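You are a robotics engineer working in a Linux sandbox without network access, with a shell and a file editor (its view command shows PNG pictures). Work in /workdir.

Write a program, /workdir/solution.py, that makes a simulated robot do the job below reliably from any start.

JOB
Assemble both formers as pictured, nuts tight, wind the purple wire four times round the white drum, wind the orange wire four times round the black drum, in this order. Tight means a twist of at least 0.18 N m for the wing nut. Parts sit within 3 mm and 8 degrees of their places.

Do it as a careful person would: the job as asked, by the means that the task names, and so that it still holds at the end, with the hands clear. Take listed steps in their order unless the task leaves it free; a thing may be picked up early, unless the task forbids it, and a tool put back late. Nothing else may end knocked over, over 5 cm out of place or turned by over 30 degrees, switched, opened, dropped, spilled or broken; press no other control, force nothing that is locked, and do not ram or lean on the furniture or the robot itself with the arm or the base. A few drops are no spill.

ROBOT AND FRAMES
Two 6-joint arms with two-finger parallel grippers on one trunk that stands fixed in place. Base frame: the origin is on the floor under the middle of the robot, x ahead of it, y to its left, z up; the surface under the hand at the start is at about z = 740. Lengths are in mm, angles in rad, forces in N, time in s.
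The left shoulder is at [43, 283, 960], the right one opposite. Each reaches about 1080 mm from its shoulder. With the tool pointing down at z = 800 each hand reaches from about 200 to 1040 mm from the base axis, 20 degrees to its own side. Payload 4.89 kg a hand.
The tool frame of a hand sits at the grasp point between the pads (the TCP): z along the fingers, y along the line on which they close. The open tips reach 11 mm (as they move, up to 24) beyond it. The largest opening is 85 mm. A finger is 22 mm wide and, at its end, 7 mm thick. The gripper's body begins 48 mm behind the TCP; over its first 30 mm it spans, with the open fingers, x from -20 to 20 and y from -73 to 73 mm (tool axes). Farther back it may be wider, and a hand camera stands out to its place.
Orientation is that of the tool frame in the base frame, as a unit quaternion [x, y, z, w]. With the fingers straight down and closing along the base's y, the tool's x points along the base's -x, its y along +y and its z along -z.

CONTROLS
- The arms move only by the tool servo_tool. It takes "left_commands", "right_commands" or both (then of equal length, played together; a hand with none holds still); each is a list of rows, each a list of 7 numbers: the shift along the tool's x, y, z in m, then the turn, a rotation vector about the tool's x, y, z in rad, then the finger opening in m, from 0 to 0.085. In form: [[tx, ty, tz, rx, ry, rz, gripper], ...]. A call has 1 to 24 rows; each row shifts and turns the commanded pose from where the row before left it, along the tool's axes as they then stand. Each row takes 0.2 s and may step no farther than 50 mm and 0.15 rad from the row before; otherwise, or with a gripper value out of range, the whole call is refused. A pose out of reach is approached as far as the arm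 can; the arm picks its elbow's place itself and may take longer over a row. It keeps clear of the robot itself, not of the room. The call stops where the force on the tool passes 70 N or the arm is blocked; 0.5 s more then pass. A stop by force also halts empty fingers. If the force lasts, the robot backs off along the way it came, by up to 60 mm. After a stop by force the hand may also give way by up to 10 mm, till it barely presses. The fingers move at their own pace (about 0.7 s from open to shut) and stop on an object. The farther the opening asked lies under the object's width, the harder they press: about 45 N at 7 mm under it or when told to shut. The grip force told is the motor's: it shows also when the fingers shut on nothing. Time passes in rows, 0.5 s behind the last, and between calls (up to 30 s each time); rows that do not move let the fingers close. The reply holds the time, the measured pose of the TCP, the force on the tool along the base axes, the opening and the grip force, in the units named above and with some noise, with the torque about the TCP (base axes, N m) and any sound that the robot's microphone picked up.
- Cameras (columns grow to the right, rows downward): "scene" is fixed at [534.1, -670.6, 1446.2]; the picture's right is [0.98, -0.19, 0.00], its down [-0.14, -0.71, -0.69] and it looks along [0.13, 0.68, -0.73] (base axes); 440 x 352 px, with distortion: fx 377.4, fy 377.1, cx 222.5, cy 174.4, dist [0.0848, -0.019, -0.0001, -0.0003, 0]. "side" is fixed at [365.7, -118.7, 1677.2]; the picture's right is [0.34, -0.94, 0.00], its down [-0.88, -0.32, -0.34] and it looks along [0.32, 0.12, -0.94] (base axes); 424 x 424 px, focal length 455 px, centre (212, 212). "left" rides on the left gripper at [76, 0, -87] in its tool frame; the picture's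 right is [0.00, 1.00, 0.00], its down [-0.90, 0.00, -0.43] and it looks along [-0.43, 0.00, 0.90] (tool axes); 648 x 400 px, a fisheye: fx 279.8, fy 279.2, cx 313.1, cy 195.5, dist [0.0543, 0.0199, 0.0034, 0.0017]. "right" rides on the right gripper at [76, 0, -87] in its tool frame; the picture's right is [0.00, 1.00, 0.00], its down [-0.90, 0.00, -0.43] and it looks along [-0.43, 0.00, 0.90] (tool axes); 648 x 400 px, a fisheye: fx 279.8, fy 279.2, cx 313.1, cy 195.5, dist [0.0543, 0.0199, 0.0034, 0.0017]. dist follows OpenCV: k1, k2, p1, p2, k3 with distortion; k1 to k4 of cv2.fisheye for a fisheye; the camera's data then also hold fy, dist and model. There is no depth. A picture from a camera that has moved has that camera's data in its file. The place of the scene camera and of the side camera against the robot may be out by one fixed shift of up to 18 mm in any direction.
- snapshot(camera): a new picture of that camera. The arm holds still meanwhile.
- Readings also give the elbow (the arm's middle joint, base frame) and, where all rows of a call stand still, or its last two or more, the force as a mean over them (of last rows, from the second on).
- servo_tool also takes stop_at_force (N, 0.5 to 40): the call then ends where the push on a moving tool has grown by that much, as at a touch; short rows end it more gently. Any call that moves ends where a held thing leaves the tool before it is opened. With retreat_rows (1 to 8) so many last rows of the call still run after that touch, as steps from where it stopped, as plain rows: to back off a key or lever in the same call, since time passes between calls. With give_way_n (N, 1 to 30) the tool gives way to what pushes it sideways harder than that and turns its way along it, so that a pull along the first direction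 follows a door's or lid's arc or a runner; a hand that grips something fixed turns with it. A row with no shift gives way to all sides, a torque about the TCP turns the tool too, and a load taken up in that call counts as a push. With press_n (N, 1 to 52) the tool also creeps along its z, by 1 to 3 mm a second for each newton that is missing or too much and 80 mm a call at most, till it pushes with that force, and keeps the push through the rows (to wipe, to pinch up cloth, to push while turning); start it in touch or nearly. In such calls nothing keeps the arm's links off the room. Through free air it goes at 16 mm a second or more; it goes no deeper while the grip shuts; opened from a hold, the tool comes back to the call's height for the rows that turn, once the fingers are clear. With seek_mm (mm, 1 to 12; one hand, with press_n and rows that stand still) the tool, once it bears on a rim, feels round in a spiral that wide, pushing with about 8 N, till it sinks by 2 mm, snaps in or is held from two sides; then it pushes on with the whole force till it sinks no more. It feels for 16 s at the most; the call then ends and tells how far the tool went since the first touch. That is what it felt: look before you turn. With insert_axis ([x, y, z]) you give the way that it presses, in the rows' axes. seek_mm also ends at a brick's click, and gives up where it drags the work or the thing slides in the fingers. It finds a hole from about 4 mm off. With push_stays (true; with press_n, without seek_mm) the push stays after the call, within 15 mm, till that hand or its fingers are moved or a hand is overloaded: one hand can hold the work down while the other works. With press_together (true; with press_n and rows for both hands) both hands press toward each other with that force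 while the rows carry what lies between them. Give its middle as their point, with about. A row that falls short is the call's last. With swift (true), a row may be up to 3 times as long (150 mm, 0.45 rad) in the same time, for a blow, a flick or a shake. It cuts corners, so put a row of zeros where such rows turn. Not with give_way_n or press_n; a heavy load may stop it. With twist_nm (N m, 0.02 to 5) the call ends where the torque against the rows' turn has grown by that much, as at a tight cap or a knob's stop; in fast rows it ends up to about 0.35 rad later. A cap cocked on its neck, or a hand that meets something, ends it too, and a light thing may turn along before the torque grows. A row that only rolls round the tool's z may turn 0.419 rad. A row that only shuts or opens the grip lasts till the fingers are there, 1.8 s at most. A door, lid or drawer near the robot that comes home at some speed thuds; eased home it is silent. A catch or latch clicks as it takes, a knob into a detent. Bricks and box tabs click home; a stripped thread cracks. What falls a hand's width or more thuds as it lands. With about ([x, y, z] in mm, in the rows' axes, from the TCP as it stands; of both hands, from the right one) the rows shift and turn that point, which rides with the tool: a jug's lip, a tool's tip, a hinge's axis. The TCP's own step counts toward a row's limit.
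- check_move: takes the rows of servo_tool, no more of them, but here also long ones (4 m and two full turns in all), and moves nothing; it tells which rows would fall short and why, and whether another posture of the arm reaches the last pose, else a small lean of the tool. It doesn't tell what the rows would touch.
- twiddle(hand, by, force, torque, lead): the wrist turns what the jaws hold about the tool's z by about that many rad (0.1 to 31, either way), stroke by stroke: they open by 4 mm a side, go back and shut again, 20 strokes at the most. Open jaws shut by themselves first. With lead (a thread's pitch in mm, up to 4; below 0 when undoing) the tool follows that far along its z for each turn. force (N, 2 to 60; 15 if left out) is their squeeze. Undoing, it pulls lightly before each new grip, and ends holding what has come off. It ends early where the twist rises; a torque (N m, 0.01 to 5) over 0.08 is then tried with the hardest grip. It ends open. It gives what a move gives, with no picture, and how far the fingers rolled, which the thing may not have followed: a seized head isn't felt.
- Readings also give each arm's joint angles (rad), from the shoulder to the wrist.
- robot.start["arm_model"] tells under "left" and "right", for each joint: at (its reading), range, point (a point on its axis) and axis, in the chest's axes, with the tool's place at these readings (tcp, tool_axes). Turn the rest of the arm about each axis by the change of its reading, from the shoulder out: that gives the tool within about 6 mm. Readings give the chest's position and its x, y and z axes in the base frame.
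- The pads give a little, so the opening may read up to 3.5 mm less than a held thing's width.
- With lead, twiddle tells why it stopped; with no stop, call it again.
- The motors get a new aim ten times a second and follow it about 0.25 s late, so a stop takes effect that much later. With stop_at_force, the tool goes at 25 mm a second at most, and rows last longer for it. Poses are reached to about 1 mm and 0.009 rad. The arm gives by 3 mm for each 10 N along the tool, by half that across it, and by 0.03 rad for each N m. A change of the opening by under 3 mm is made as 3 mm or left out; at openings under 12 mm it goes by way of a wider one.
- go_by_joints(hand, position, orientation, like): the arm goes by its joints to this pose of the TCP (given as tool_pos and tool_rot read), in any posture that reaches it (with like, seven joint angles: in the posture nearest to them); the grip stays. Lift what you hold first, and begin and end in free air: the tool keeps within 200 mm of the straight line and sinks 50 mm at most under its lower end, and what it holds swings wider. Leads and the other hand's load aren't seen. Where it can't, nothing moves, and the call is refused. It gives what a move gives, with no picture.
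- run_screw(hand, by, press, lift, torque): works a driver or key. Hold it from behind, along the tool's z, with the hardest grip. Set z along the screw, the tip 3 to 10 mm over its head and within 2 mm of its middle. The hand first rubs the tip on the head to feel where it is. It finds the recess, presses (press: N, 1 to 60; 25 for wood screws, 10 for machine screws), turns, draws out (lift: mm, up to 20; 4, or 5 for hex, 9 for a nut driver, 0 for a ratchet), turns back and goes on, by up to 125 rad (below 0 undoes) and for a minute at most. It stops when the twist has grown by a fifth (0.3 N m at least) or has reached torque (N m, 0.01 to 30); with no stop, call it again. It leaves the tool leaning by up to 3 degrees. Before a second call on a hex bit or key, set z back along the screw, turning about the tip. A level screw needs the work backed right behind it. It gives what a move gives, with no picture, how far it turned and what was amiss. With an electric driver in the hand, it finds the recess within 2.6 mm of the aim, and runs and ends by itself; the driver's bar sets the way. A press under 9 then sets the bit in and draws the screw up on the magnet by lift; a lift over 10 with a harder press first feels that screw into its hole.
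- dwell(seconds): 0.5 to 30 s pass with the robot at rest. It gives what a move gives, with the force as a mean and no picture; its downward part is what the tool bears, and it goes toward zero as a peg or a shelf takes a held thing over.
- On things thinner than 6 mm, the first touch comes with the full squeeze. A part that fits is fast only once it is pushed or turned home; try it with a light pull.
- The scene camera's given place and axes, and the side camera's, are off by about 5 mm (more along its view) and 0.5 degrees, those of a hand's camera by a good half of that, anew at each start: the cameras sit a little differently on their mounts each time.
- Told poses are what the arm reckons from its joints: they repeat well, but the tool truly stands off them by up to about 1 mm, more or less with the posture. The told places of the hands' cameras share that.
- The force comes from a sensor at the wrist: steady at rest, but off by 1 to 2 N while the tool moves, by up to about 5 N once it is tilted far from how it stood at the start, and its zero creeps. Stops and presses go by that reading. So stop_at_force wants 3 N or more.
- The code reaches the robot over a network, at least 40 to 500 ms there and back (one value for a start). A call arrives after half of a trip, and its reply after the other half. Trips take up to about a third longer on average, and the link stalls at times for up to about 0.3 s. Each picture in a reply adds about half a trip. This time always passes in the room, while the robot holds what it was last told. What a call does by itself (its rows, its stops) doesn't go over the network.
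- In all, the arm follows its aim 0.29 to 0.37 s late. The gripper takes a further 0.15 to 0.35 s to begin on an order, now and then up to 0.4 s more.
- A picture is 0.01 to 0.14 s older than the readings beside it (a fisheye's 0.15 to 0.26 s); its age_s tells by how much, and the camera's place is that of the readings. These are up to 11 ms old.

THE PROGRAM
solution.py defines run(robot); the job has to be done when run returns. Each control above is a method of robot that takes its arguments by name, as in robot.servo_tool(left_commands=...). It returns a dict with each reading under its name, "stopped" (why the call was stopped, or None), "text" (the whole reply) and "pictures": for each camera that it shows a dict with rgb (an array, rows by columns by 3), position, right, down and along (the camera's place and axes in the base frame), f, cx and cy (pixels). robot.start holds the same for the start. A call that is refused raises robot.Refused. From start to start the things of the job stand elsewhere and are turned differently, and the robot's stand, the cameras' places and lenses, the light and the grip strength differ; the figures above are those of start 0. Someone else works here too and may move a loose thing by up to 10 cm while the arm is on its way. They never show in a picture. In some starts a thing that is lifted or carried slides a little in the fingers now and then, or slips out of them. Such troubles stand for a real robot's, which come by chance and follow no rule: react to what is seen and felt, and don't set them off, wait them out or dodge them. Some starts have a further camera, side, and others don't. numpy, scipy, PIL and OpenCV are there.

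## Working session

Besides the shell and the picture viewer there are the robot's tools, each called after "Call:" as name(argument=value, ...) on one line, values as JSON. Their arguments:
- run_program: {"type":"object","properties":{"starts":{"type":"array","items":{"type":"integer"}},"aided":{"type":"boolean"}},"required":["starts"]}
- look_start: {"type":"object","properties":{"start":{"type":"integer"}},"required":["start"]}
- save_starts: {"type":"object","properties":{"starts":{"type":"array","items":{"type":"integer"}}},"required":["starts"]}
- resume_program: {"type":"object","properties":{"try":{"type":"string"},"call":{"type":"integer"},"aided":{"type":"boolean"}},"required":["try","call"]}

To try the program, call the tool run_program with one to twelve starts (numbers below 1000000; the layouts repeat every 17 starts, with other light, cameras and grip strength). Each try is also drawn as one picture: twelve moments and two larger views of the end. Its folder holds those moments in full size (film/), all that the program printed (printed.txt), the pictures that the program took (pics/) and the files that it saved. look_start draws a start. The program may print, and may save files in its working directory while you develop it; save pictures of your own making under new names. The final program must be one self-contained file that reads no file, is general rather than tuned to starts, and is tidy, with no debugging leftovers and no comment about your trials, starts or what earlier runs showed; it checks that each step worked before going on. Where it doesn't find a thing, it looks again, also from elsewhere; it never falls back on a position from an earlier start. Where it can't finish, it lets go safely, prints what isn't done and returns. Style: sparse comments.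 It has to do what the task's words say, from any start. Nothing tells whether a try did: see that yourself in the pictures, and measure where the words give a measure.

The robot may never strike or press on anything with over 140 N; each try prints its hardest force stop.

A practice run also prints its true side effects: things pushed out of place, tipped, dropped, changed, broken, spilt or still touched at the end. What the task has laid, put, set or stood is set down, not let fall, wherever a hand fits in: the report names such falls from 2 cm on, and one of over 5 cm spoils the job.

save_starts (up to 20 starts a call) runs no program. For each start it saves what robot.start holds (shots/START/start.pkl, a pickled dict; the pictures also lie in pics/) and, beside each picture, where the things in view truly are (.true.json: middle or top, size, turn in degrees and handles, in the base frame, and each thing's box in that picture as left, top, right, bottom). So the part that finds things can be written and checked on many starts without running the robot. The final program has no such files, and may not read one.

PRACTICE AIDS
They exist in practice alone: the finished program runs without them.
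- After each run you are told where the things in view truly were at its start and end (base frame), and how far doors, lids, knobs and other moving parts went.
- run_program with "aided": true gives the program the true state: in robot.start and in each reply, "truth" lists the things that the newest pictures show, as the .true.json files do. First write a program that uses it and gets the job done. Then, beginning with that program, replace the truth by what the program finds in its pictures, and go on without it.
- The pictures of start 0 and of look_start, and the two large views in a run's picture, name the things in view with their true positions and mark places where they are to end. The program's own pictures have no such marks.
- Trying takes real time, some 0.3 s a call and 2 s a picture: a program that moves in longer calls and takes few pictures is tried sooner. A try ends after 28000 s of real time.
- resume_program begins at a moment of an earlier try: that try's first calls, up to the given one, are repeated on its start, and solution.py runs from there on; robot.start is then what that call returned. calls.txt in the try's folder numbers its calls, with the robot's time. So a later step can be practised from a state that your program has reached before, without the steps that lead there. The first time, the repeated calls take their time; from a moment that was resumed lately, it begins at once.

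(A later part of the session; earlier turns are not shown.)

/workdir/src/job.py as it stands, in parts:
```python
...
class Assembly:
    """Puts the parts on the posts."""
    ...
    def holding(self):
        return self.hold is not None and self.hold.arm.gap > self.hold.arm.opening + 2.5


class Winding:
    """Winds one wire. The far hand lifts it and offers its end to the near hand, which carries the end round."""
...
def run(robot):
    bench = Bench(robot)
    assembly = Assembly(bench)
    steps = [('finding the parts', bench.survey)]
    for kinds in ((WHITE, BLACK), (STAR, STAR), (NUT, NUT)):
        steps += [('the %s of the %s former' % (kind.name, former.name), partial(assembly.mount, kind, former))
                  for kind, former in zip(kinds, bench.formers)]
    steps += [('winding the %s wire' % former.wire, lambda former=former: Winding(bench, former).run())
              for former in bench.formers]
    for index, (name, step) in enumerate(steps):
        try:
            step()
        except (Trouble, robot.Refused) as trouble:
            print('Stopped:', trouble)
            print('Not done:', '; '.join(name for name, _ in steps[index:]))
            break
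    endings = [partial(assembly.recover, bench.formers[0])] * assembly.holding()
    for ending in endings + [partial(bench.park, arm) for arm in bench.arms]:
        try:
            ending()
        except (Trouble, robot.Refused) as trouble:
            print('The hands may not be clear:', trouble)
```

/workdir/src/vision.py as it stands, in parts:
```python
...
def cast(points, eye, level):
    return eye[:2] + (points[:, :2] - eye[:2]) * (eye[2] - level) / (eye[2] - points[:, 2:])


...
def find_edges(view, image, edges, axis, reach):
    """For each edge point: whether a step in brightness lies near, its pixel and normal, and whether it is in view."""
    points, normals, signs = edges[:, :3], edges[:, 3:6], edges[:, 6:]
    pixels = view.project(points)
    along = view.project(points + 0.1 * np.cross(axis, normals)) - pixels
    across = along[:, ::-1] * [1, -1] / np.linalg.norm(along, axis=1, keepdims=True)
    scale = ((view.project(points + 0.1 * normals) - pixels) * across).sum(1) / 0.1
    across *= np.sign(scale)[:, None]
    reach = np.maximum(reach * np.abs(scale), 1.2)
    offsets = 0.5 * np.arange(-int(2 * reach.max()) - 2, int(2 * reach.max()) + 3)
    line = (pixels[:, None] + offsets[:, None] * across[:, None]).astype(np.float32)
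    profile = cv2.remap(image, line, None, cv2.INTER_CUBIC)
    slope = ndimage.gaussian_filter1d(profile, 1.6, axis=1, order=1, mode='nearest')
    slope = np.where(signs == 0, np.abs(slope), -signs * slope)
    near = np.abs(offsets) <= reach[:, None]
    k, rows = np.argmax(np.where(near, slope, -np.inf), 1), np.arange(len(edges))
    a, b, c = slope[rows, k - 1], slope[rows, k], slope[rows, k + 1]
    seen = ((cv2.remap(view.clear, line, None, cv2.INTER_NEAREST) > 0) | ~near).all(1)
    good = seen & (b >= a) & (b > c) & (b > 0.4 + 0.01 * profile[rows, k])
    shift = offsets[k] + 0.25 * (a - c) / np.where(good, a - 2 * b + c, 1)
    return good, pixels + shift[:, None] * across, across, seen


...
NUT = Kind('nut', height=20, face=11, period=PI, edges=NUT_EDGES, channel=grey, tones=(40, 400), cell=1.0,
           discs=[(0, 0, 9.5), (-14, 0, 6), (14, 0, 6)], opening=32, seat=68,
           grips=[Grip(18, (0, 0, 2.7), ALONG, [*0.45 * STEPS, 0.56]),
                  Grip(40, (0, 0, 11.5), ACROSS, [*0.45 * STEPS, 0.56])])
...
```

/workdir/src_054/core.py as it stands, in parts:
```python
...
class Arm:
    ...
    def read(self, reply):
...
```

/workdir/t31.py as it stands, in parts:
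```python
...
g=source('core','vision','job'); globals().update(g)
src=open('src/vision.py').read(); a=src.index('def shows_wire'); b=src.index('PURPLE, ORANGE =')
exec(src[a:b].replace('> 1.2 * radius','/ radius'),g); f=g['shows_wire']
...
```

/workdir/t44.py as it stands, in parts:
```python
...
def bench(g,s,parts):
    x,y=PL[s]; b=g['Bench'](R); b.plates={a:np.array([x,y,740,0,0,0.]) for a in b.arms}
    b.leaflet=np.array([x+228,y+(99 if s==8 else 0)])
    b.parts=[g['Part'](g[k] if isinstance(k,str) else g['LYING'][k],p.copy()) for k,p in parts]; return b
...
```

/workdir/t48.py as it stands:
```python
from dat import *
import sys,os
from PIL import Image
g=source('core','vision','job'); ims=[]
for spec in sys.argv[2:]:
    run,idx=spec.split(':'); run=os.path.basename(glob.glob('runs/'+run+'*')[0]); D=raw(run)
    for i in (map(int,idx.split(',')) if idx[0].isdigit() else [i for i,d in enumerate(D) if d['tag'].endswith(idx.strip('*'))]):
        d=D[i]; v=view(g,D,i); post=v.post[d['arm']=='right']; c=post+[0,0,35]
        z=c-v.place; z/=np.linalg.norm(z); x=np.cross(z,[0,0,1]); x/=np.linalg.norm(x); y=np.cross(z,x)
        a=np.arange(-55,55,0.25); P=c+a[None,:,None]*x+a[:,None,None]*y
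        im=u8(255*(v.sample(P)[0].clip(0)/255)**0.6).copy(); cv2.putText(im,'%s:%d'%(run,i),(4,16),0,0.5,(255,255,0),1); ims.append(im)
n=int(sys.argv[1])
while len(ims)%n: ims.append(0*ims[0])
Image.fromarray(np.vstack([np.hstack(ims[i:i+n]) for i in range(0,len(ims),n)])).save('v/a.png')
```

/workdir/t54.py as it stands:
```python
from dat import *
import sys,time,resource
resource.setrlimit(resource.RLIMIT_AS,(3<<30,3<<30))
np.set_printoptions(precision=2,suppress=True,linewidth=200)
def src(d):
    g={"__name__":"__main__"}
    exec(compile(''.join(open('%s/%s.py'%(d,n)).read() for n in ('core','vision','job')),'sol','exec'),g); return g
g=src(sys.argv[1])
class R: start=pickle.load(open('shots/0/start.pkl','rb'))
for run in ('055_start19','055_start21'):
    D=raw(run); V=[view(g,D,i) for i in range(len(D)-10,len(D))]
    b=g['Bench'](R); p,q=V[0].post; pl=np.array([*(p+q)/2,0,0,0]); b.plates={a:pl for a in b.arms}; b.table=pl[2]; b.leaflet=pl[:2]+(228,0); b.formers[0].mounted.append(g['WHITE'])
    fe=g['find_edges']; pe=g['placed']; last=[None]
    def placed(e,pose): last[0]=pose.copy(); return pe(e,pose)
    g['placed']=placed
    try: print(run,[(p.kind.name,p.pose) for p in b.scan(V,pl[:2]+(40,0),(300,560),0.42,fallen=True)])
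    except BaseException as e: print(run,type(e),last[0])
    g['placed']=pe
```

```bash
cd /workdir && awk '/> mount\(white/{f=1} f' runs/055_start19/log.txt | grep -v "best_\|scan\|choose" | cut -c1-175 | sed -n '1,22p;/^ 258/,/^ 362/p' | awk 'NR<=100'
```

```text
  68.8 > mount(white drum, large)
  68.8   > fetch(white drum, large)
  68.8     > take(white drum[689.12  75.93 740.42   0.99], large)
  85.9          #52 r servo21  -> [ 430.3 -430.  1022. ] gap 85.2 F [ 0.4  0.7 -0.2] tz -0.01  
  89.7          #53 l servo11  -> [687.6  74.9 889.9] gap 85.2 F [ 0.2  0.3 -1.6] tz -0.02  
  89.7       > look_closely(left, white drum[689.12  75.93 740.42   0.99])
  90.8          #54 l dwell  -> [687.6  74.9 890. ] gap 85.2 F [ 0.3  0.1 -1.5] tz -0.01  
  90.8        picture 16
  90.8       < look_closely = True
  94.8          #56 l servo1  -> [689.   74.9 890.2] gap 72.4 F [ 0.2 -0.2 -0.7] tz -0.01  
  99.8          #57 l servo19 {'stop_at_force': 5} -> [690.2  75.8 783.8] gap 72.4 F [ 0.6 -0.5  0.6] tz 0.00  
 101.3          #58 l servo1  -> [690.2  75.9 783.8] gap 47.2 F [ 0.3 -0.2  0.1] tz 0.00  
 102.7          #59 l servo1  -> [690.2  75.9 783.8] gap 72.4 F [ 0.4 -0.3  0.4] tz -0.01  
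 102.7     ! take: Trouble('the white drum was not gripped well')
 102.7   ! fetch: Trouble('the white drum was not gripped well')
 102.7   > recover(large)
 103.7          #60 l dwell  -> [690.2  75.9 783.8] gap 72.4 F [0.4 0.  0.4] tz 0.00  
 105.4          #61 l servo5  -> [690.4  75.7 889.9] gap 72.4 F [ 0.7 -0.3 -1.2] tz 0.00  
 106.5          #62 l dwell  -> [690.5  75.7 889.9] gap 72.4 F [ 0.8 -0.5 -1.5] tz 0.00  
 106.5   > fetch(white drum, large)
 106.5     > take(white drum[689.38  75.89 740.42   0.99], large)
 111.8          #63 l servo12  -> [689.2  75.9 890. ] gap 85.2 F [ 0.   0.1 -1.3] tz 0.00  
 258.2          #155 r dwell  -> [817.3  21.6 947.5] gap 85.2 F [ 1.  -1.8  0.3] tz 0.00  
 258.2        picture 41
 258.2     > take(white drum[848.57  31.24 748.42   0.37], large)
 279.2          #157 r servo15  -> [ 430.7 -429.9 1021.2] gap 85.2 F [ 1.1 -1.1 -0.3] tz 0.00  
 283.1          #158 l servo15  -> [847.   31.2 886.5] gap 84.8 F [ 0.6 -0.2 -1.3] tz -0.03  
 284.0          #159 l servo1  -> [849.1  31.3 890.7] gap 84.8 F [ 0.8 -0.1 -0.7] tz 0.00  
 284.0       > look_closely(left, white drum[848.57  31.24 748.42   0.37])
 285.0          #160 l dwell  -> [848.9  31.2 891. ] gap 84.8 F [ 0.8 -0.2 -1.1] tz 0.00  
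 285.0        picture 42
 285.0       < look_closely = True
 287.8          #162 l servo1  -> [848.8  31.2 890.7] gap 72.0 F [ 0.4 -0.1 -0.5] tz -0.01  
 292.5          #163 l servo18 {'stop_at_force': 5} -> [848.6  31.4 791.4] gap 72.0 F [ 0.4 -0.1 -0.5] tz 0.01  
 294.5          #164 l servo1  -> [848.7  31.6 791.9] gap 53.6 F [0.2 0.  0. ] tz -0.01  
 294.5       > hold_of(white drum[848.76  31.17 748.42   0.37], G(left [848.76  31.17 791.39] yaw 0.37 lean [0. 0.] open 72 direct True))
 294.5       < hold_of = <<run_path>.Hold object at 0x7f92a4548410>
 294.5     < take = G(left [848.76  31.17 791.39] yaw 0.37 lean [0. 0.] open 72 direct True)
 294.5   > put_on(large)
 294.5     > over_post(large, 0.00)
 294.5       > carry([802.68 135.61 873.75], 0.00, [-0.01  0.  ])
 296.9          #165 l servo8  -> [802.5 135.5 880.8] gap 53.6 F [ 1.2 -0.2 -1.7] tz 0.00  
 297.8          #166 l servo1  -> [802.7 135.6 873.5] gap 53.6 F [ 0.5 -0.2 -1.3] tz 0.00  
 297.8       > look_in_hand()
 298.9          #167 l dwell  -> [802.6 135.6 873.5] gap 53.6 F [ 0.3 -0.3 -1.3] tz 0.00  
 298.9        picture 43
              fit white drum from [802.66 135.13 830.02  -0.    -0.    -0.  ] by [ 0.02  0.39  0.   -0.    0.    0.  ] share 0.73
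              fit white drum from [802.66 135.13 830.02  -0.    -0.    -0.  ] by [-0.93  0.27  0.98 -0.   -0.    0.  ] share 0.73
              fit white drum from [802.66 135.13 825.02  -0.    -0.    -0.  ] by [-4.81  0.99 -0.3  -0.    0.01  0.12] share 0.42
 298.9       < look_in_hand = view
 300.1          #169 l servo1  -> [802.5 135.6 873.1] gap 53.6 F [ 0.2 -0.6 -1. ] tz 0.01  
 300.1     < over_post = [802.42 135.   740.27]
 300.1     > slide_on([802.42 135.   754.27])
 304.2          #170 l servo20 {'stop_at_force': 5.0} -> [802.5 135.3 812.3] gap 53.6 F [ 0.4 -0.1  1. ] tz 0.04 stopped in row 18 (left hand): the force on the tool changed b
 311.5          #171 l servo3 {'press_n': 10, 'seek_mm': 3} -> [802.6 134.6 812.2] gap 53.6 F [ 0.5  1.2 -0.7] tz -0.01 stopped in row 3 (left hand): it sank and bears again, 
 311.5     < slide_on = False
 311.5     > over_post(large, 0.03)
 311.5       > carry([802.66 135.22 873.75], 0.04, [-0.01  0.  ])
 313.2          #172 l servo5  -> [802.5 134.7 873.9] gap 53.6 F [ 0.2 -0.8 -2.5] tz 0.00  
 314.2          #173 l servo1  -> [802.5 134.8 873.5] gap 53.6 F [-0.1 -0.8 -2.6] tz -0.01  
 314.2       > look_in_hand()
 315.2          #174 l dwell  -> [802.6 134.8 873.5] gap 53.6 F [ 0.  -0.9 -2.8] tz 0.00  
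 315.2        picture 44
              fit white drum from [802.43 134.63 830.02   0.03  -0.     0.  ] by [-0.74  0.41  0.    0.01  0.    0.  ] share 0.16
              fit white drum from [802.43 134.63 830.02   0.03  -0.     0.  ] by [ 4.22 -5.83 -0.28 -0.01 -0.13 -0.07] share 0.14
              fit white drum from [802.43 134.63 825.02   0.03  -0.     0.  ] by [ 5.8  -4.64  5.52 -0.04 -0.09 -0.21] share 0.31
 315.2       < look_in_hand = view
 316.4          #176 l servo1  -> [803.  135.8 873.6] gap 53.6 F [ 0.2  0.1 -2. ] tz 0.01  
 316.4     < over_post = [802.81 134.97 740.27]
 316.4     > slide_on([802.81 134.97 754.27])
 320.5          #177 l servo20 {'stop_at_force': 5.0} -> [802.7 135.4 812.4] gap 53.6 F [ 0.5 -0.1 -0.5] tz 0.02 stopped in row 18 (left hand): the force on the tool changed b
 332.2          #178 l servo3 {'press_n': 10, 'seek_mm': 3} -> [803.  134.9 812.1] gap 53.6 F [ 0.4  0.2 -0.6] tz 0.03 stopped in row 3 (left hand): it sank and bears again, o
 332.2     < slide_on = False
 332.2     > over_post(large, -0.03)
 332.2       > carry([802.66 135.22 873.75], -0.02, [-0.01  0.  ])
 334.0          #179 l servo5  -> [802.8 134.7 873.3] gap 53.6 F [ 0.6 -0.7 -2.6] tz 0.01  
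 335.9          #180 l servo1  -> [803.4 135.7 873.5] gap 53.6 F [ 0.1 -0.9 -1.9] tz 0.01  
 335.9       > look_in_hand()
 336.9          #181 l dwell  -> [803.4 135.7 873.5] gap 53.6 F [ 0.2 -0.9 -1.9] tz 0.01  
 336.9        picture 45
              fit white drum from [803.22 135.8  830.02  -0.03   0.     0.  ] by [-0.1  -0.6   0.   -0.03  0.    0.  ] share 0.11
              fit white drum from [803.22 135.8  830.02  -0.03   0.     0.  ] by [ 4.04 -0.98 -1.9  -0.03 -0.01 -0.06] share 0.15
              fit white drum from [803.22 135.8  825.02  -0.03   0.     0.  ] by [ 5.51 -1.87 -0.27 -0.02 -0.03 -0.17] share 0.36
 336.9       < look_in_hand = view
 338.1          #183 l servo1  -> [802.7 136.  873.6] gap 53.6 F [ 0.6  0.1 -2.3] tz 0.03  
 338.1     < over_post = [802.56 135.15 740.27]
 338.1     > slide_on([802.56 135.15 754.27])
 342.3          #184 l servo20 {'stop_at_force': 5.0} -> [802.6 135.6 812.3] gap 53.6 F [ 0.7 -0.6  0.1] tz 0.04 stopped in row 18 (left hand): the force on the tool changed b
 349.5          #185 l servo3 {'press_n': 10, 'seek_mm': 3} -> [802.2 134.9 811.8] gap 53.6 F [0.  1.3 0. ] tz 0.03 stopped in row 3 (left hand): it sank and bears again, or i
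 349.5     < slide_on = False
 349.5   ! put_on: Trouble('the white drum would not go on the post')
 349.5   > recover(large)
 350.5          #186 l dwell  -> [802.3 134.9 811.8] gap 53.6 F [ 0.8  1.5 -0.2] tz 0.02  
 353.0          #187 l servo4  -> [801.2 133.7 891.1] gap 53.6 F [ 0.5 -0.7 -1.8] tz -0.02  
 354.0          #188 l dwell  -> [801.2 133.7 891. ] gap 53.6 F [ 0.5 -0.7 -1.7] tz -0.02  
 354.0     > set_down(left)
 354.0       > carry([802.69  25.17 813.9 ], -0.52, [-0.  0.])
 356.3          #189 l servo7  -> [803.3  25.1 838.8] gap 53.6 F [ 0.4  0.3 -1.9] tz 0.02  
 357.2          #190 l servo1  -> [803.1  25.  813.7] gap 53.6 F [ 0.7 -0.5 -0.7] tz 0.00  
 358.7          #191 l servo4 {'stop_at_force': 5.0} -> [802.8  24.6 805.9] gap 53.6 F [ 0.3 -0.1 -0.1] tz 0.03 stopped in row 4 (left hand): the force on the tool changed by 
```

```bash
cd /workdir && python - <<'E'
s=open('src/vision.py').read()
s=s.replace('''    return eye[:2] + (points[:, :2] - eye[:2]) * (eye[2] - level) / (eye[2] - points[:, 2:])
''','''    height = max(eye[2], 100.0)
    return eye[:2] + (points[:, :2] - eye[:2]) * (height - level) / (height - points[:, 2:])
''')
s=s.replace("reach = np.maximum(reach * np.abs(scale), 1.2)","reach = np.clip(reach * np.abs(scale), 1.2, 40.0)")
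open('src/vision.py','w').write(s)
E
python t54.py src; cat > x234.py <<'E'
Winding.run = lambda self: None
_mount = Assembly.mount
def _m(self, kind, former):
    if kind is not NUT:
        _mount(self, kind, former)
Assembly.mount = _m
E
python mk.py 054_start234 3 x234.py; sed -n 118,126p runs/054_start234/calls.txt | cut -c1-120
```

```text
055_start19 [('toppled black drum', array([ 705.61, -265.39,  741.6 ,    0.03,    0.  ,    0.14])), ('star', array([902.44, 125.23, 740.57,   1.17,   0.  ,   0.  ])), ('star', array([ 958.75, -230.98,  740.57,    1.39,    0.  ,    0.  ])), ('nut', array([651.14, -62.23, 740.57,   0.44,   0.  ,   0.  ])), ('nut', array([719.48, -60.99, 740.57,   3.07,   0.  ,   0.  ]))]
055_start21 [('star', array([ 931.76, -249.26,  739.22,    1.47,    0.  ,    0.  ])), ('star', array([931.27, 183.6 , 739.22,   0.06,   0.  ,   0.  ])), ('nut', array([664.63, -50.4 , 739.22,   2.7 ,   0.  ,   0.  ])), ('nut', array([726.49,  31.69, 739.22,   2.03,   0.  ,   0.  ]))]
118 221.4 s servo_tool
119 222.5 s dwell
120 222.6 s snapshot
121 225.4 s servo_tool
122 226.5 s dwell
123 226.7 s snapshot
124 229.5 s servo_tool
125 230.6 s dwell
126 230.7 s snapshot
```

Call:
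resume_program(try="054_start234", call=122, aided=true)

```text
start 234: the program ran to its end; ended at 345 s after 64 calls; force stops 0; side effects: none; picture: runs/056_start234/film.png
truly, at the start (base frame, mm): white drum middle [834.0, 26.0, 762.0], turned 110.0 degrees; keeper star middle [844.0, 283.0, 744.0], turned 44.0 degrees; black drum middle [817.0, 144.0, 762.0], turned 110.0 degrees; keeper star middle [821.0, -90.0, 744.0], turned -165.0 degrees; wing nut middle [587.0, 12.0, 750.0], turned 110.0 degrees; wing nut middle [625.0, 173.0, 750.0], turned -131.0 degrees; purple wire middle [659.0, 385.0, 741.0]; orange wire middle [662.0, -233.0, 741.0]
truly, at the end (base frame, mm): white drum middle [703.0, 184.0, 777.0], turned 90.0 degrees; keeper star middle [703.0, 184.0, 804.0], turned 0.0 degrees; black drum middle [703.0, -35.0, 777.0], turned 90.0 degrees; keeper star middle [703.0, -35.0, 804.0], turned -89.0 degrees; wing nut middle [587.0, 12.0, 750.0], turned 110.0 degrees; wing nut middle [625.0, 173.0, 750.0], turned -131.0 degrees; purple wire middle [659.0, 385.0, 741.0]; orange wire middle [662.0, -233.0, 741.0]
ended at 345 s
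```

```bash
cd /workdir; grep -v "best_\|picture\|dwell" runs/056_start234/log.txt | cut -c1-200 | sed -n '14,75p'
```

```text
 261.3          #26 l servo6  -> [ 877.2  373.7 1006.6] gap 85.1 F [ 0.4 -0.2  0.1] tz -0.02  
 265.2          #29 l servo9  -> [719.2  69.7 946.3] gap 85.1 F [0.8 0.  0.4] tz -0.02  
 266.4         > scan([view, view, view, view, view, view, view, view], [742.44  74.93], [300, 560], 0.42)
 266.4         < scan = [slanting star[705.67 -35.29 816.78   0.  ], nut[625.02 173.7  739.56   0.85], nut[587.03  12.24 739.56   1.92]]
 266.4     < choose = slanting star[705.67 -35.29 816.78   0.  ]
 266.4     > take(slanting star[705.67 -35.29 816.78   0.  ], small)
 283.6          #32 l servo12  -> [ 431.7  431.2 1020. ] gap 85.1 F [ 0.5 -0.5 -0.4] tz -0.02  
 288.2          #33 r servo19  -> [719.5 -67.1 888.6] gap 85.1 F [-0.1  0.1 -0.7] tz 0.00  
 288.2       > look_closely(right, slanting star[705.67 -35.29 816.78   0.  ])
 289.3         > scan([view], [705.67 -35.29 816.78   0.     0.     0.86], [135, 135], 0.62)
 289.3         < scan = []
 289.3       < look_closely = True
 291.6          #36 r servo1  -> [720.5 -67.9 889.3] gap 32.3 F [-0.2  0.1 -1.4] tz -0.01  
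 294.2          #37 r servo9 {'stop_at_force': 5} -> [707.7 -61.1 851.2] gap 32.3 F [ 0.2 -0.6 -0.7] tz -0.02  
 295.8          #38 r servo1  -> [707.7 -61.1 851.3] gap 20.9 F [ 0.1 -0.4 -0.7] tz 0.01  
 295.8       > hold_of(slanting star[706.04 -35.71 816.78   0.  ], G(right [707.37 -60.86 850.88] yaw -2.48 lean [-0.55  0.3 ] open 32 direct False))
 295.8       < hold_of = <<run_path>.Hold object at 0x7fd781dd96a0>
 295.8     < take = G(right [707.37 -60.86 850.88] yaw -2.48 lean [-0.55  0.3 ] open 32 direct False)
 295.8     > set_down(right)
 295.8       > carry([724.19  57.76 793.37], -0.26, [-0.39  0.11])
 300.7          #39 r servo20  -> [723.7  58.2 797.5] gap 20.9 F [-0.5 -0.4 -1.5] tz -0.04  
 301.7          #40 r servo1  -> [723.8  57.7 793.2] gap 20.9 F [-0.5  0.  -0.8] tz -0.02  
 303.3          #41 r servo4 {'stop_at_force': 5.0} -> [724.3  57.3 779.1] gap 20.9 F [-0.5  0.  -0.7] tz 0.00  
 304.9          #42 r servo10 {'stop_at_force': 3.0} -> [724.6  57.3 774.8] gap 20.9 F [ 0.3 -0.3 -0.3] tz -0.01 stopped in row 5 (right hand): the force on the tool changed by as muc 
 304.9       > let_go(34.90)
 306.5          #43 r servo1  -> [724.6  57.2 774.8] gap 34.8 F [-0.4 -0.3 -0.8] tz -0.01  
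 308.3          #44 r servo5  -> [725.   57.  889.2] gap 34.8 F [-0.5 -0.4 -0.9] tz -0.04  
 308.3     > choose(star, small)
 308.3     < choose = star[689.72  66.94 747.56   2.09]
 308.3     > take(star[689.72  66.94 747.56   2.09], small)
 310.8          #45 r servo7  -> [690.2  66.9 889.9] gap 84.7 F [-0.4  0.1 -0.2] tz 0.00  
 310.8       > look_closely(right, star[689.72  66.94 747.56   2.09])
 311.9         > scan([view], [689.72  66.94 747.56   2.09   0.     0.  ], [135, 135], 0.62)
 311.9         < scan = [star[689.83  65.63 747.56   0.57], nut[587.92  11.86 739.56   1.93], nut[625.81 174.03 739.56   0.85]]
 311.9       < look_closely = True
 314.4          #48 r servo1  -> [689.4  65.8 890.1] gap 68.0 F [-0.2 -0.5 -0.4] tz -0.03  
 320.1          #49 r servo21 {'stop_at_force': 5} -> [689.5  65.6 769. ] gap 68.0 F [-0.7 -0.5  0.4] tz 0.00  
 322.1          #50 r servo1  -> [689.5  65.4 769.4] gap 48.8 F [-0.7 -1.3  2.7] tz 0.01  
 322.1       > hold_of(star[689.83  65.63 747.56   0.57], G(right [689.83  65.63 769.83] yaw 0.57 lean [0. 0.] open 68 direct True))
 322.1       < hold_of = <<run_path>.Hold object at 0x7fd781dbb250>
 322.1     < take = G(right [689.83  65.63 769.83] yaw 0.57 lean [0. 0.] open 68 direct True)
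 322.1   > put_on(small)
 322.1     > over_post(small, -0.00)
 322.1       > carry([703.19 -35.07 851.94], -0.01, [0. 0.])
 324.3          #51 r servo7  -> [703.9 -34.5 857.4] gap 48.8 F [-0.8 -0.2 -0.4] tz -0.03  
 325.3          #52 r servo1  -> [702.6 -34.9 851.4] gap 48.8 F [-0.7 -0.7  0.2] tz 0.02  
 325.3       > look_in_hand()
              fit star from [703.07 -34.86 829.56  -0.     0.    -0.  ] by [-1.13  0.13  0.   -0.02  0.    0.  ] share 0.87
              fit star from [703.07 -34.86 829.56  -0.     0.    -0.  ] by [-0.6   0.48 -0.82 -0.01  0.03  0.01] share 0.89
              fit star from [703.07 -34.86 824.56  -0.     0.    -0.  ] by [-0.56  0.48  4.12 -0.01  0.03  0.01] share 0.89
 326.5       < look_in_hand = view
 327.9          #55 r servo1  -> [704.9 -35.1 852.3] gap 48.8 F [-1.2 -0.3 -0.4] tz -0.01  
 327.9     < over_post = [703.81 -35.13 740.09]
 327.9     > slide_on([703.81 -35.13 799.09])
 330.1          #56 r servo9 {'stop_at_force': 5.0} -> [704.5 -34.8 830.6] gap 48.8 F [-1.4  0.2 -0.1] tz 0.00 stopped in row 8 (right hand): the force on the tool changed by as muc 
 334.2          #57 r servo3 {'press_n': 10, 'seek_mm': 3} -> [703.3 -35.1 822.7] gap 48.8 F [-1.2 -0.4  1.3] tz -0.02 stopped in row 3 (right hand): it sank and bears again, or is held fro 
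 335.4          #58 r servo2 {'stop_at_force': 5.0} -> [703.3 -35.1 822.7] gap 48.8 F [-0.6 -0.2  0.7] tz -0.01 stopped in row 2 (right hand): the force on the tool changed by as muc 
 335.4     < slide_on = True
 335.4     > let_go(68)
 336.8          #59 r servo1  -> [703.3 -35.1 822.7] gap 68.0 F [-0.7 -0.5  0.1] tz -0.02  
 338.2          #60 r servo3  -> [703.8 -35.4 889.3] gap 68.0 F [-0.9 -0.8 -0.5] tz -0.02  
 338.2   > on_post(right, star, small)
```

View /workdir/runs/056_start234/film.png

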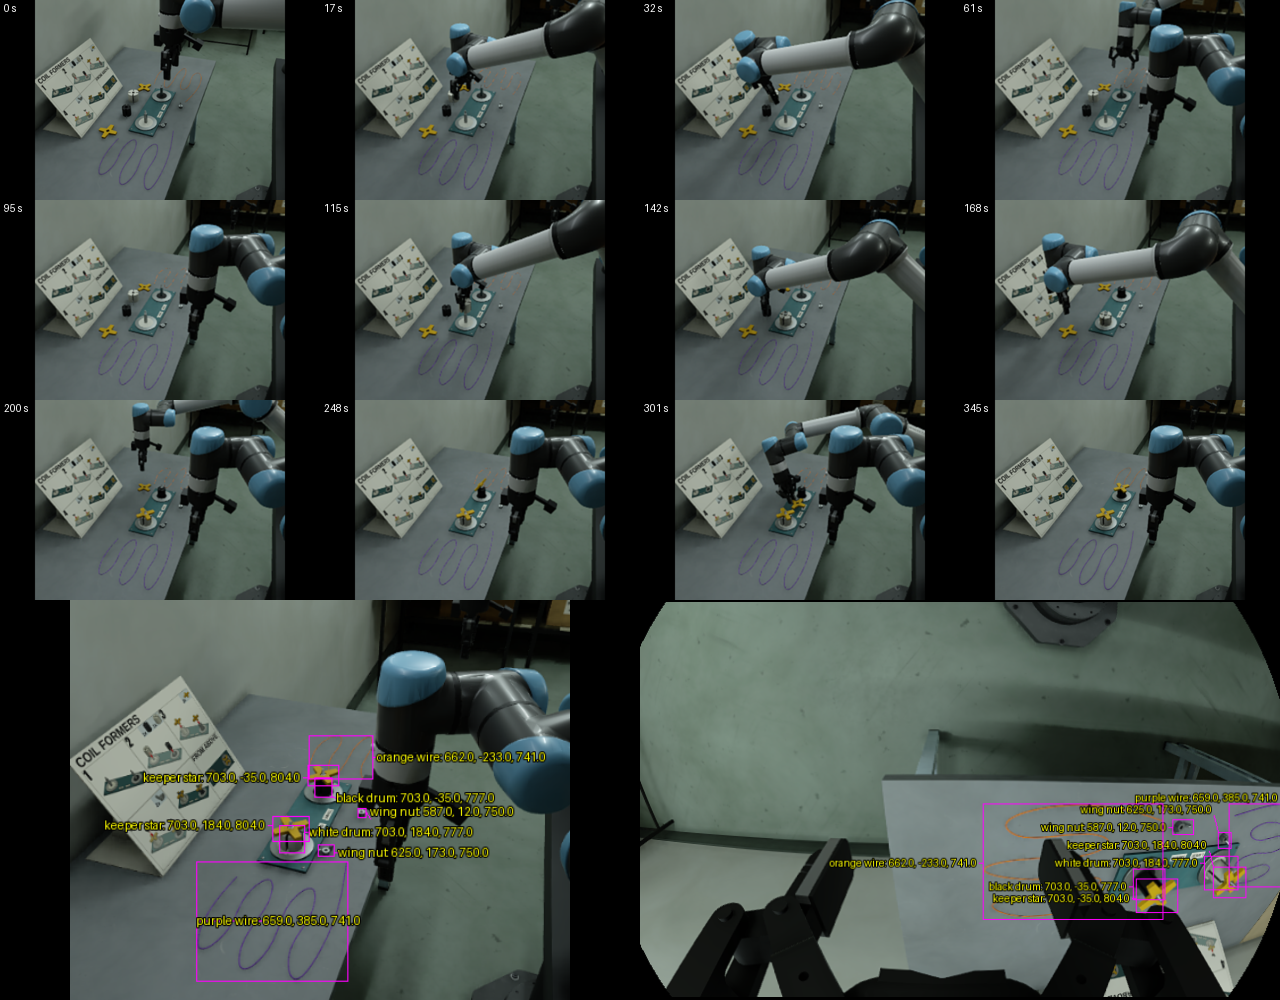

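```bash
cd /workdir && python t48.py 5 054_start201:check_coil 054_start212:check_coil 054_start223:check_coil 054_start245:check_coil 054_start256:check_coil; grep -n -B12 -A14 "left the tool" runs/054_start223/log.txt | cut -c1-170 | tail -32; cat runs/054_start223/printed.txt
```

```text
744- 793.3          #346 r servo3 {'stop_at_force': 5.0} -> [660.8 187.3 769. ] gap 14.4 F [0.9 0.2 0.5] tz 0.01  
745- 796.1          #347 r servo11 {'stop_at_force': 3.0} -> [660.7 187.5 764. ] gap 14.4 F [0.7 0.  0.8] tz 0.01 stopped in row 10 (right hand): the force on the tool ch
746- 797.4          #348 r servo1  -> [660.7 187.5 764. ] gap 14.4 F [0.9 0.  2.6] tz 0.01  
747- 799.2          #349 r servo1  -> [660.6 187.6 763.8] gap 0.7 F [ 0.4 -0.4  5. ] tz 0.02  
748- 804.8          #350 r servo23  -> [651.1  75.  862. ] gap 0.0 F [ 1.4  0.8 -0.5] tz 0.01  
749- 805.9          #351 r servo1  -> [649.7  75.7 862.8] gap 0.0 F [ 0.5  0.3 -0.4] tz 0.02  
750- 807.3          #352 r dwell  -> [649.8  75.7 862.7] gap 0.0 F [ 0.4  0.4 -0.2] tz 0.01  
751- 807.3        picture 42
752- 807.3     > take_over()
753- 811.1          #354 l servo11  -> [570.9 270.2 918.9] gap 29.6 F [ 0.4 -0.7 -2.6] tz 0.03  
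754- 812.8          #355 l servo4  -> [613.2 167.2 850.7] gap 29.6 F [ 0.  -1.8 -3.6] tz 0.10  
755- 814.2          #356 l servo2  -> [633.8 113.8 844.2] gap 29.6 F [ 0.1 -1.7 -4. ] tz 0.10  
756: 815.9          #357 l servo1  -> [634.6 114.  844.3] gap 0.7 F [ 0.3 -1.3 -3.5] tz 0.06 stopped in row 1 (right hand): the held thing left the tool; the comma 
757- 815.9     ! take_over: Trouble('what the left hand held slipped out')
758- 817.5          #358 l dwell  -> [634.6 114.  844.3] gap 0.7 F [ 0.1 -1.3 -3.5] tz 0.08  
759- 819.1          #359 l servo1  -> [634.6 114.  844.3] gap 24.1 F [ 0.2 -1.3 -3.6] tz 0.08  
760- 820.6          #360 l servo2  -> [635.1 114.3 889.2] gap 24.1 F [ 0.4 -2.7 -5.2] tz 0.13  
761- 822.0          #361 l dwell  -> [634.9 114.5 889.4] gap 24.1 F [-0.5  0.4 -3.1] tz 0.10  
762- 823.5          #362 r servo1  -> [649.9  74.9 862.1] gap 24.1 F [ 1.  -0.8 -1. ] tz 0.03  
763- 825.0          #363 r servo2  -> [649.9  75.7 889.9] gap 24.1 F [ 0.3 -0.4  0. ] tz 0.01  
764- 825.0     > end_in_reach()
765- 825.0       > find_end()
766- 828.9          #364 r servo14  -> [ 428.7 -429.7 1021.5] gap 24.1 F [0.9 0.  0. ] tz -0.01  
767- 832.3          #365 l servo12  -> [ 743.7  213.4 1026. ] gap 84.7 F [0.4 0.  0.3] tz -0.02  
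768- 833.8          #366 l dwell  -> [ 743.7  213.3 1026.2] gap 84.7 F [ 0.3 -0.3  0.2] tz -0.02  
769- 833.8        picture 43
770- 833.8         > line_near(view, [673.17 135.14 739.98], [260, 400])
Trying again: the black drum was not gripped well
Trying again: the nut is not where it was
Trying again: what the left hand held slipped out
ended at 1259 s
```

View /workdir/v/a.png

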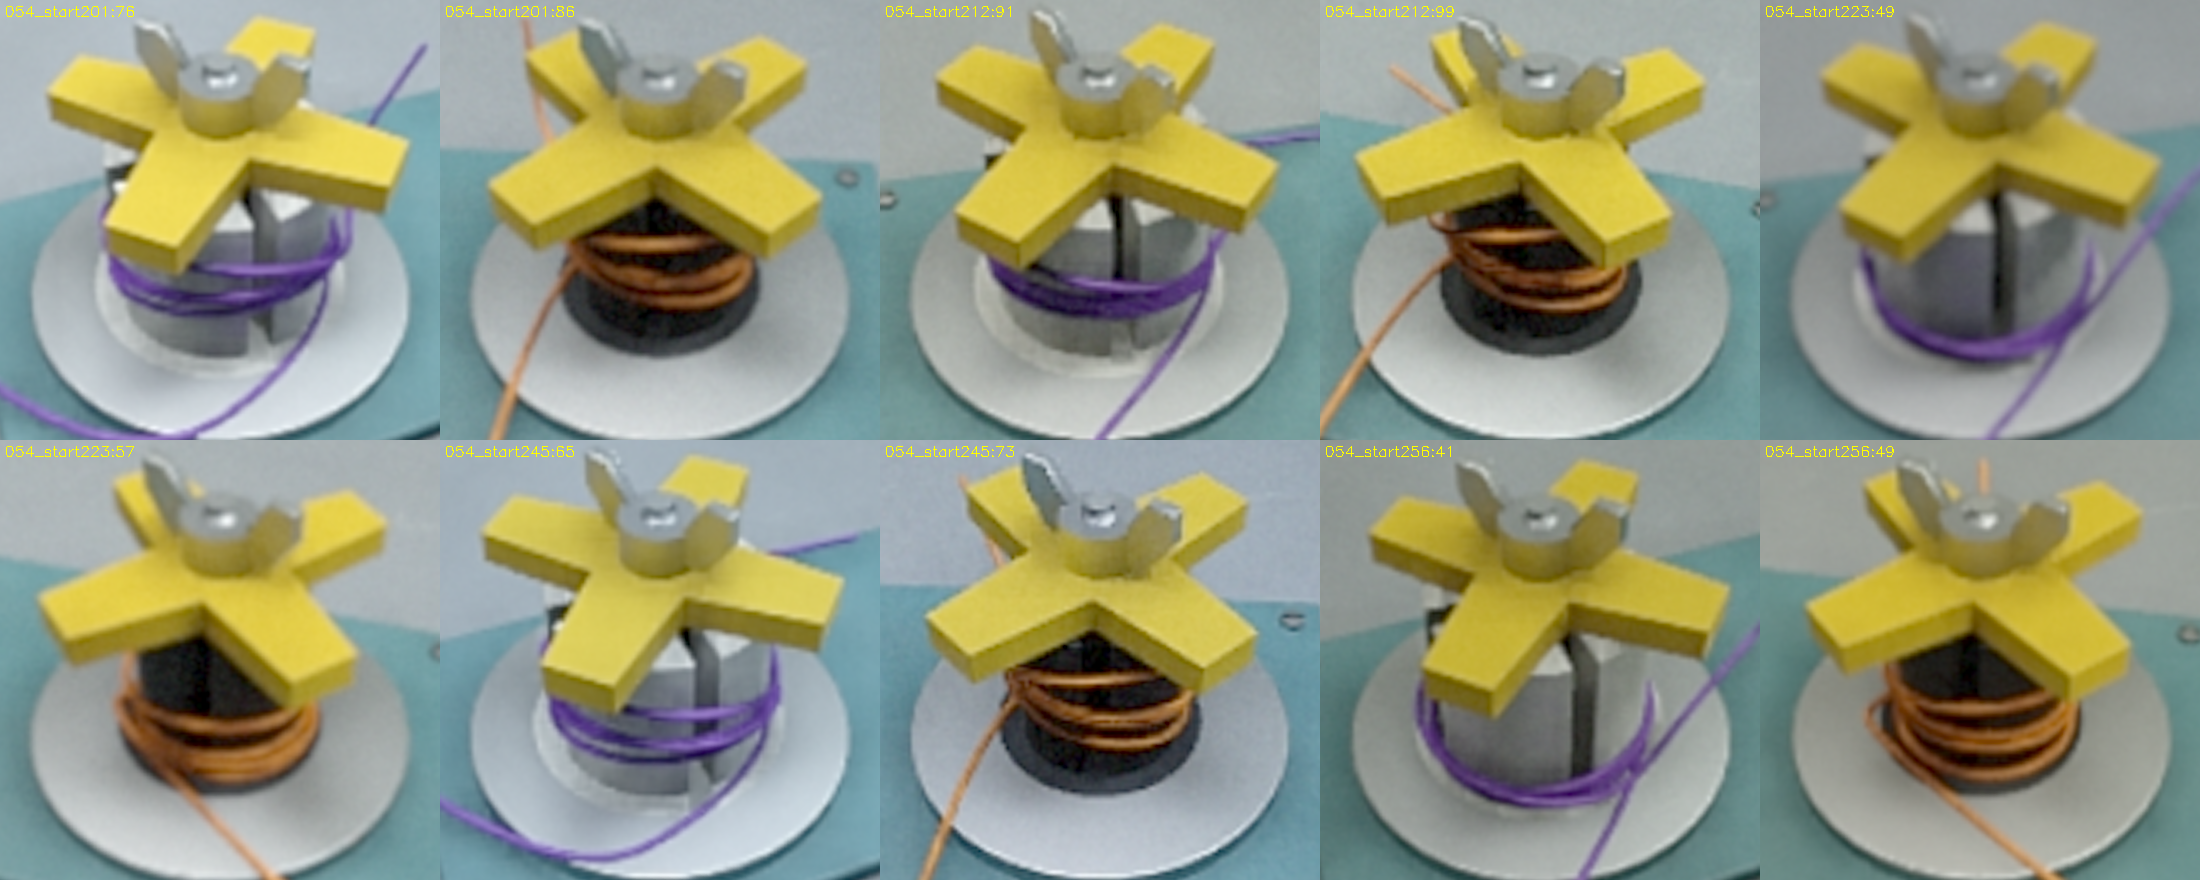

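```bash
cd /workdir && cat top.py; python top.py top 054_start201 054_start212 054_start223 054_start245 054_start256; ls runs/054_start256/pics | tail -8; cat runs/054_start256/pics/$(ls runs/054_start256/pics | grep json | tail -1) | head -c 700
```

```text
"""top.py TAG RUN...: plan views (x up, y left) at coil height round the post"""
import sys
from dat import *
from PIL import Image
g=source('core','vision','job'); ims=[]
for run in sys.argv[2:]:
    D=raw(run)
    for i,d in enumerate(D):
        if d['tag'].split('/')[-1]==sys.argv[1]:
            v=view(g,D,i); p=np.array(v.post[0 if d['arm']=='left' else 1])
            im=u8(255*(v.sample(grid(p,130,130,0.65,p[2]+32))[0].clip(0)/255.)**0.75)
            cv2.circle(im,(200,200),int((27 if d['arm']=='left' else 21)/0.65),(0,255,0),1)
            cv2.putText(im,'%s:%d'%(run.split('start')[1],i),(4,16),0,0.5,(255,255,0),1); ims.append(im)
while len(ims)%4: ims.append(0*ims[0])
Image.fromarray(np.vstack([np.hstack(ims[i:i+4]) for i in range(0,len(ims),4)])).save('v/top.png')
485_right.json
485_right.png
507_right.json
507_right.png
539_right.json
539_right.png
542_right.json
542_right.png
{"position": [651.4, -193.6, 994.8], "right": [-0.1507, 0.9885, -0.0012], "down": [0.8924, 0.1367, 0.4299], "along": [0.4251, 0.0637, -0.9029], "f": 279.8, "cx": 313.1, "cy": 195.5, "fy": 279.2, "dist": [0.0543, 0.0199, 0.0034, 0.0017], "model": "fisheye", "age_s": 0.186}
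```

View /workdir/v/top.png

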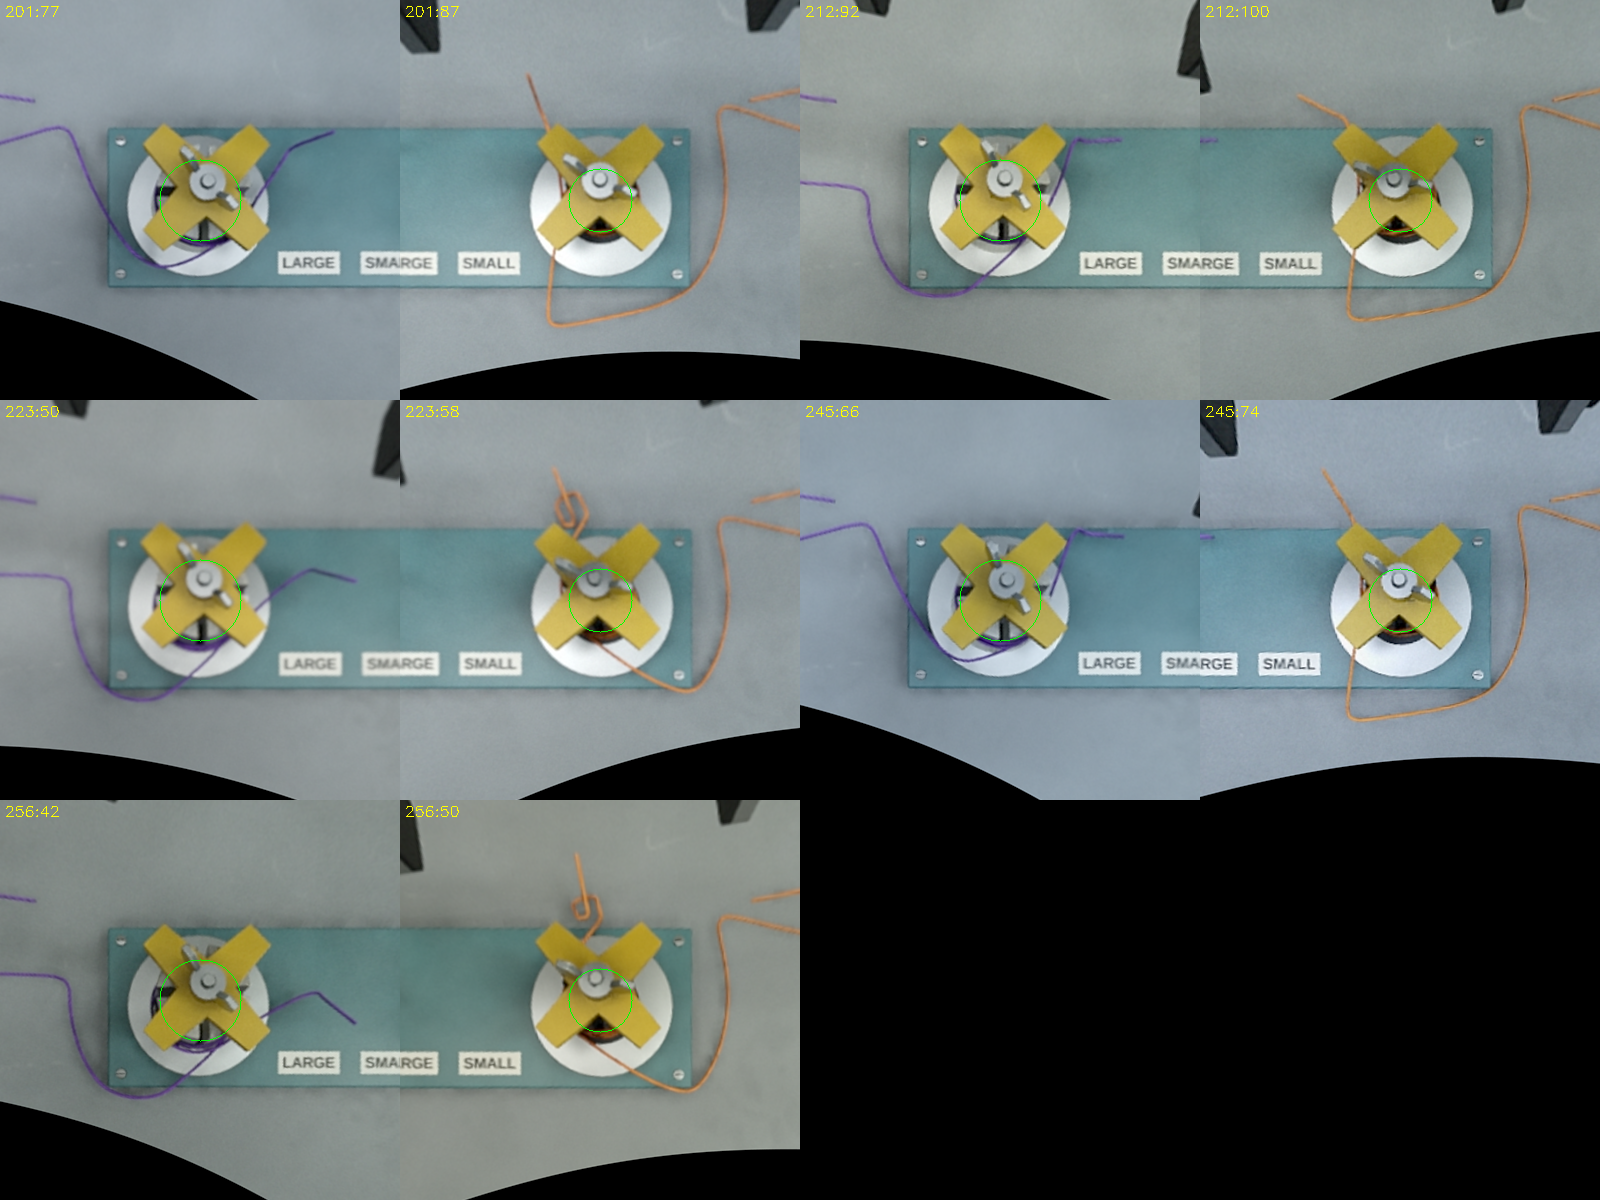

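```bash
cd /workdir && python - <<'E'
s=open('src/job.py').read()
a=s.index("    for index, (name, step) in enumerate(steps):")
s=s[:a]+'''    for index, (_, step) in enumerate(steps):
        try:
            step()
        except Exception as trouble:
            print('Stopped:', trouble)
            print('Not done:', '; '.join(name for name, _ in steps[index:]))
            break
    endings = [partial(assembly.recover, bench.formers[0])] * assembly.holding()
    for ending in endings + [partial(bench.park, arm) for arm in bench.arms]:
        try:
            ending()
        except (Trouble, robot.Refused) as trouble:
            print('The hands may not be clear:', trouble)
'''
open('src/job.py','w').write(s)
E
python mk.py final; awk 'length>120{print FILENAME": "FNR}' solution.py; python -m pyflakes solution.py 2>&1 | head; grep -n "#" solution.py; grep -n "open(\|pickle\|truth" solution.py; wc -l solution.py; sed -n '/^SLANTING_STAR/,/^STANDING/p;/def grasps/,/def best_grasp/p;/def hold_of/,/def look_in_hand/p' solution.py
```

```text
python3.13: No module named pyflakes
18:# Heights above the table, in mm.
22:PITCH = 1.25  # mm, of the studs
23:TIGHT = 0.4  # N m
24:SQUEEZE = 6.0  # mm by which the fingers are told to close under a part's width
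25:STUB = 52  # mm of wire left beyond the middle of the fingers that pick it up
1579 solution.py
SLANTING_STAR = Kind('slanting star', height=9, face=9, period=PI / 2, edges=slanting_star_edges, channel=yellow,
                     tones=(100, 400), cell=4.0, discs=STAR.discs, opening=61, upright=STAR,
                     grips=STAR.grips[:1] + [Grip(20, 26 * heading(k * PI / 12) + UP, (k,), -np.arange(0, 1.7, 0.2))
                                             for k in (3, 9, 15, 21)])
STANDING, LYING = (WHITE, BLACK, STAR, NUT), (LYING_WHITE, LYING_BLACK, *LYING_NUTS, SLANTING_STAR)
    def grasps(self, part, former, arms):
        """The ways to take a part, with their costs. A direct grasp also serves to mount it."""
        bench, kind = self.bench, part.kind
        foot, axes = part.pose[:3], axes_of(part.pose)
        askew, slanting = np.hypot(*part.pose[4:]) > 0.04, kind is SLANTING_STAR
        ways = [(grip, *way) for grip in kind.grips for way in product(grip.turns, grip.tilts, grip.heels)]
        for arm, (grip, k, tilt, heel) in product(arms, ways):
            width, usual = grip.width, grip is kind.grips[0]
            rise = max(grip.place[2], 0 if slanting else 1.0 + 2 * askew + 11 * np.sin(abs(tilt)))
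            rot = axes @ about_z(k * PI / 12) @ attitude(0.0, (tilt, heel))
            pos = foot + axes @ at(grip.place, rise) - tip_reach(width) * rot[:, 2]
            start, (yaw, lean) = pos + 25 * (-rot[:, 2] if slanting else UP), arm.split(pos, rot)
            hover = arm.near(at(start, max(bench.floor, start[2])), yaw, lean)
            if np.linalg.norm(lean) > 0.9 or not (arm.reaches(hover, yaw, lean) and arm.reaches(start, yaw, lean)):
                continue
            post = bench.post(former)
            direct = (usual and tilt == 0 and k % 6 == 0 and not (askew or kind.upright)
                      and arm.reaches(at(post, bench.floor + 15), arm.pan(post)))
            cost = 0.3 * abs(yaw - arm.pan(foot)) + (1.5 * (arm is not bench.hands(former)[0]) if direct else 3)
            if slanting:
                cost += 6 * np.linalg.norm(lean) + (10 if usual else 3) * abs(tilt) + 2 * (not usual)
            elif kind.upright:
                best_tilt = 0.0 if kind.upright is NUT else 0.38
                cost += 6 * (not usual) + 2 * (k % 6 > 0) + 10 * abs(heel) + 4 * abs(tilt - best_tilt)
            else:
                cost += 10 * abs(tilt) + 2 * (kind is STAR and not usual)
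            cost += sum(3 for old in self.tried if np.linalg.norm(old.pos - pos) < 6 and abs(old.yaw - yaw) < 0.2)
            for opening, extra in ((width + kind.opening - kind.width, 0.0), (width + 7, 0.7)):
                room = min(bench.room(p, yaw, lean, opening, but=part, plate=slanting or foot[2] < bench.table + 7)
                           for p in (pos, (start + hover) / 2))
                if room > 0.8 and pos[2] + (hand_points(opening) @ rot[2]).min() > bench.table:
                    grasp = Grasp(arm, hover, start, pos, yaw, lean, opening, width, usual, direct)
                    yield cost + extra - min(room, 5), grasp

    def best_grasp(self, part, former, arms):
    def hold_of(self, part, grasp):
        """A part that the hand cannot turn level counts as level once it is far enough over to fall that way."""
        arm, kind = grasp.arm, part.kind
        if kind is SLANTING_STAR:
            axes = axes_of(part.pose)
            slant = max(0.0, np.arccos(min(1.0, -axes[:, 2] @ arm.rot[:, 2])) - 0.6)
            level = Rotation.from_rotvec(slant * arm.rot[:, 1]).as_matrix() @ axes
            foot = part.pose[:3] + level[:, 2] * ((part.outline() - part.pose[:3]) @ level[:, 2]).min()
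            return Hold(arm, STAR, pose_of(foot, level))
        if kind.upright and grasp.usual:
            pose = np.array([*part.pose[:3], grasp.yaw + PI, 0, 1.0 + 0.5 * grasp.lean @ heading(grasp.yaw)[:2]])
            to_foot = 16 if kind.upright is NUT else 22.5
            pose[:3] += to_foot * heading(grasp.yaw) - kind.height / 2 * axes_of(pose)[:, 0]
            return Hold(arm, kind.upright, pose)
        return Hold(arm, kind, part.pose)

    def carry(self, pos, yaw, lean):
        """Carries the held part to a pose, no higher than the things on the table require."""
        bench, arm = self.bench, self.hold.arm
        body = np.vstack([hand_points(arm.gap), self.load])
        loose = bench.table + 10 + max([20] + [part.kind.height for part in bench.parts])
        steps = int(max(np.linalg.norm(pos - arm.pos) / 30, abs(yaw - arm.yaw) / 0.27)) + 2
        way = list(zip(*(np.linspace(a, b, steps) for a, b in zip((arm.pos, arm.yaw, arm.lean), (pos, yaw, lean)))))
        heights = []
        for point, *bearing in way:
            points = at(point, 0) + body @ attitude(*bearing).T
            top = max(bench.floor, bench.table + STUD_TOP + 14 - points[:, 2].min())
            levels = np.arange(loose - points[:, 2].min(), top, 6.0)
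            heights.append(next((z for z in levels if bench.clearance(points + z * UP) > 12), top))
        heights = ndimage.maximum_filter1d(heights, 3).clip([arm.pos[2]] + [0] * (steps - 2) + [pos[2]])
        way = [(arm.near(at(point, z), *bearing), *bearing) for (point, *bearing), z in zip(way, heights)]
        if not arm.follow(way, 32.0):
            raise Trouble('the %s hand was stopped: %s' % (arm.name, arm.stopped))
        arm.move(pos, yaw, lean)

    def look_in_hand(self):
```

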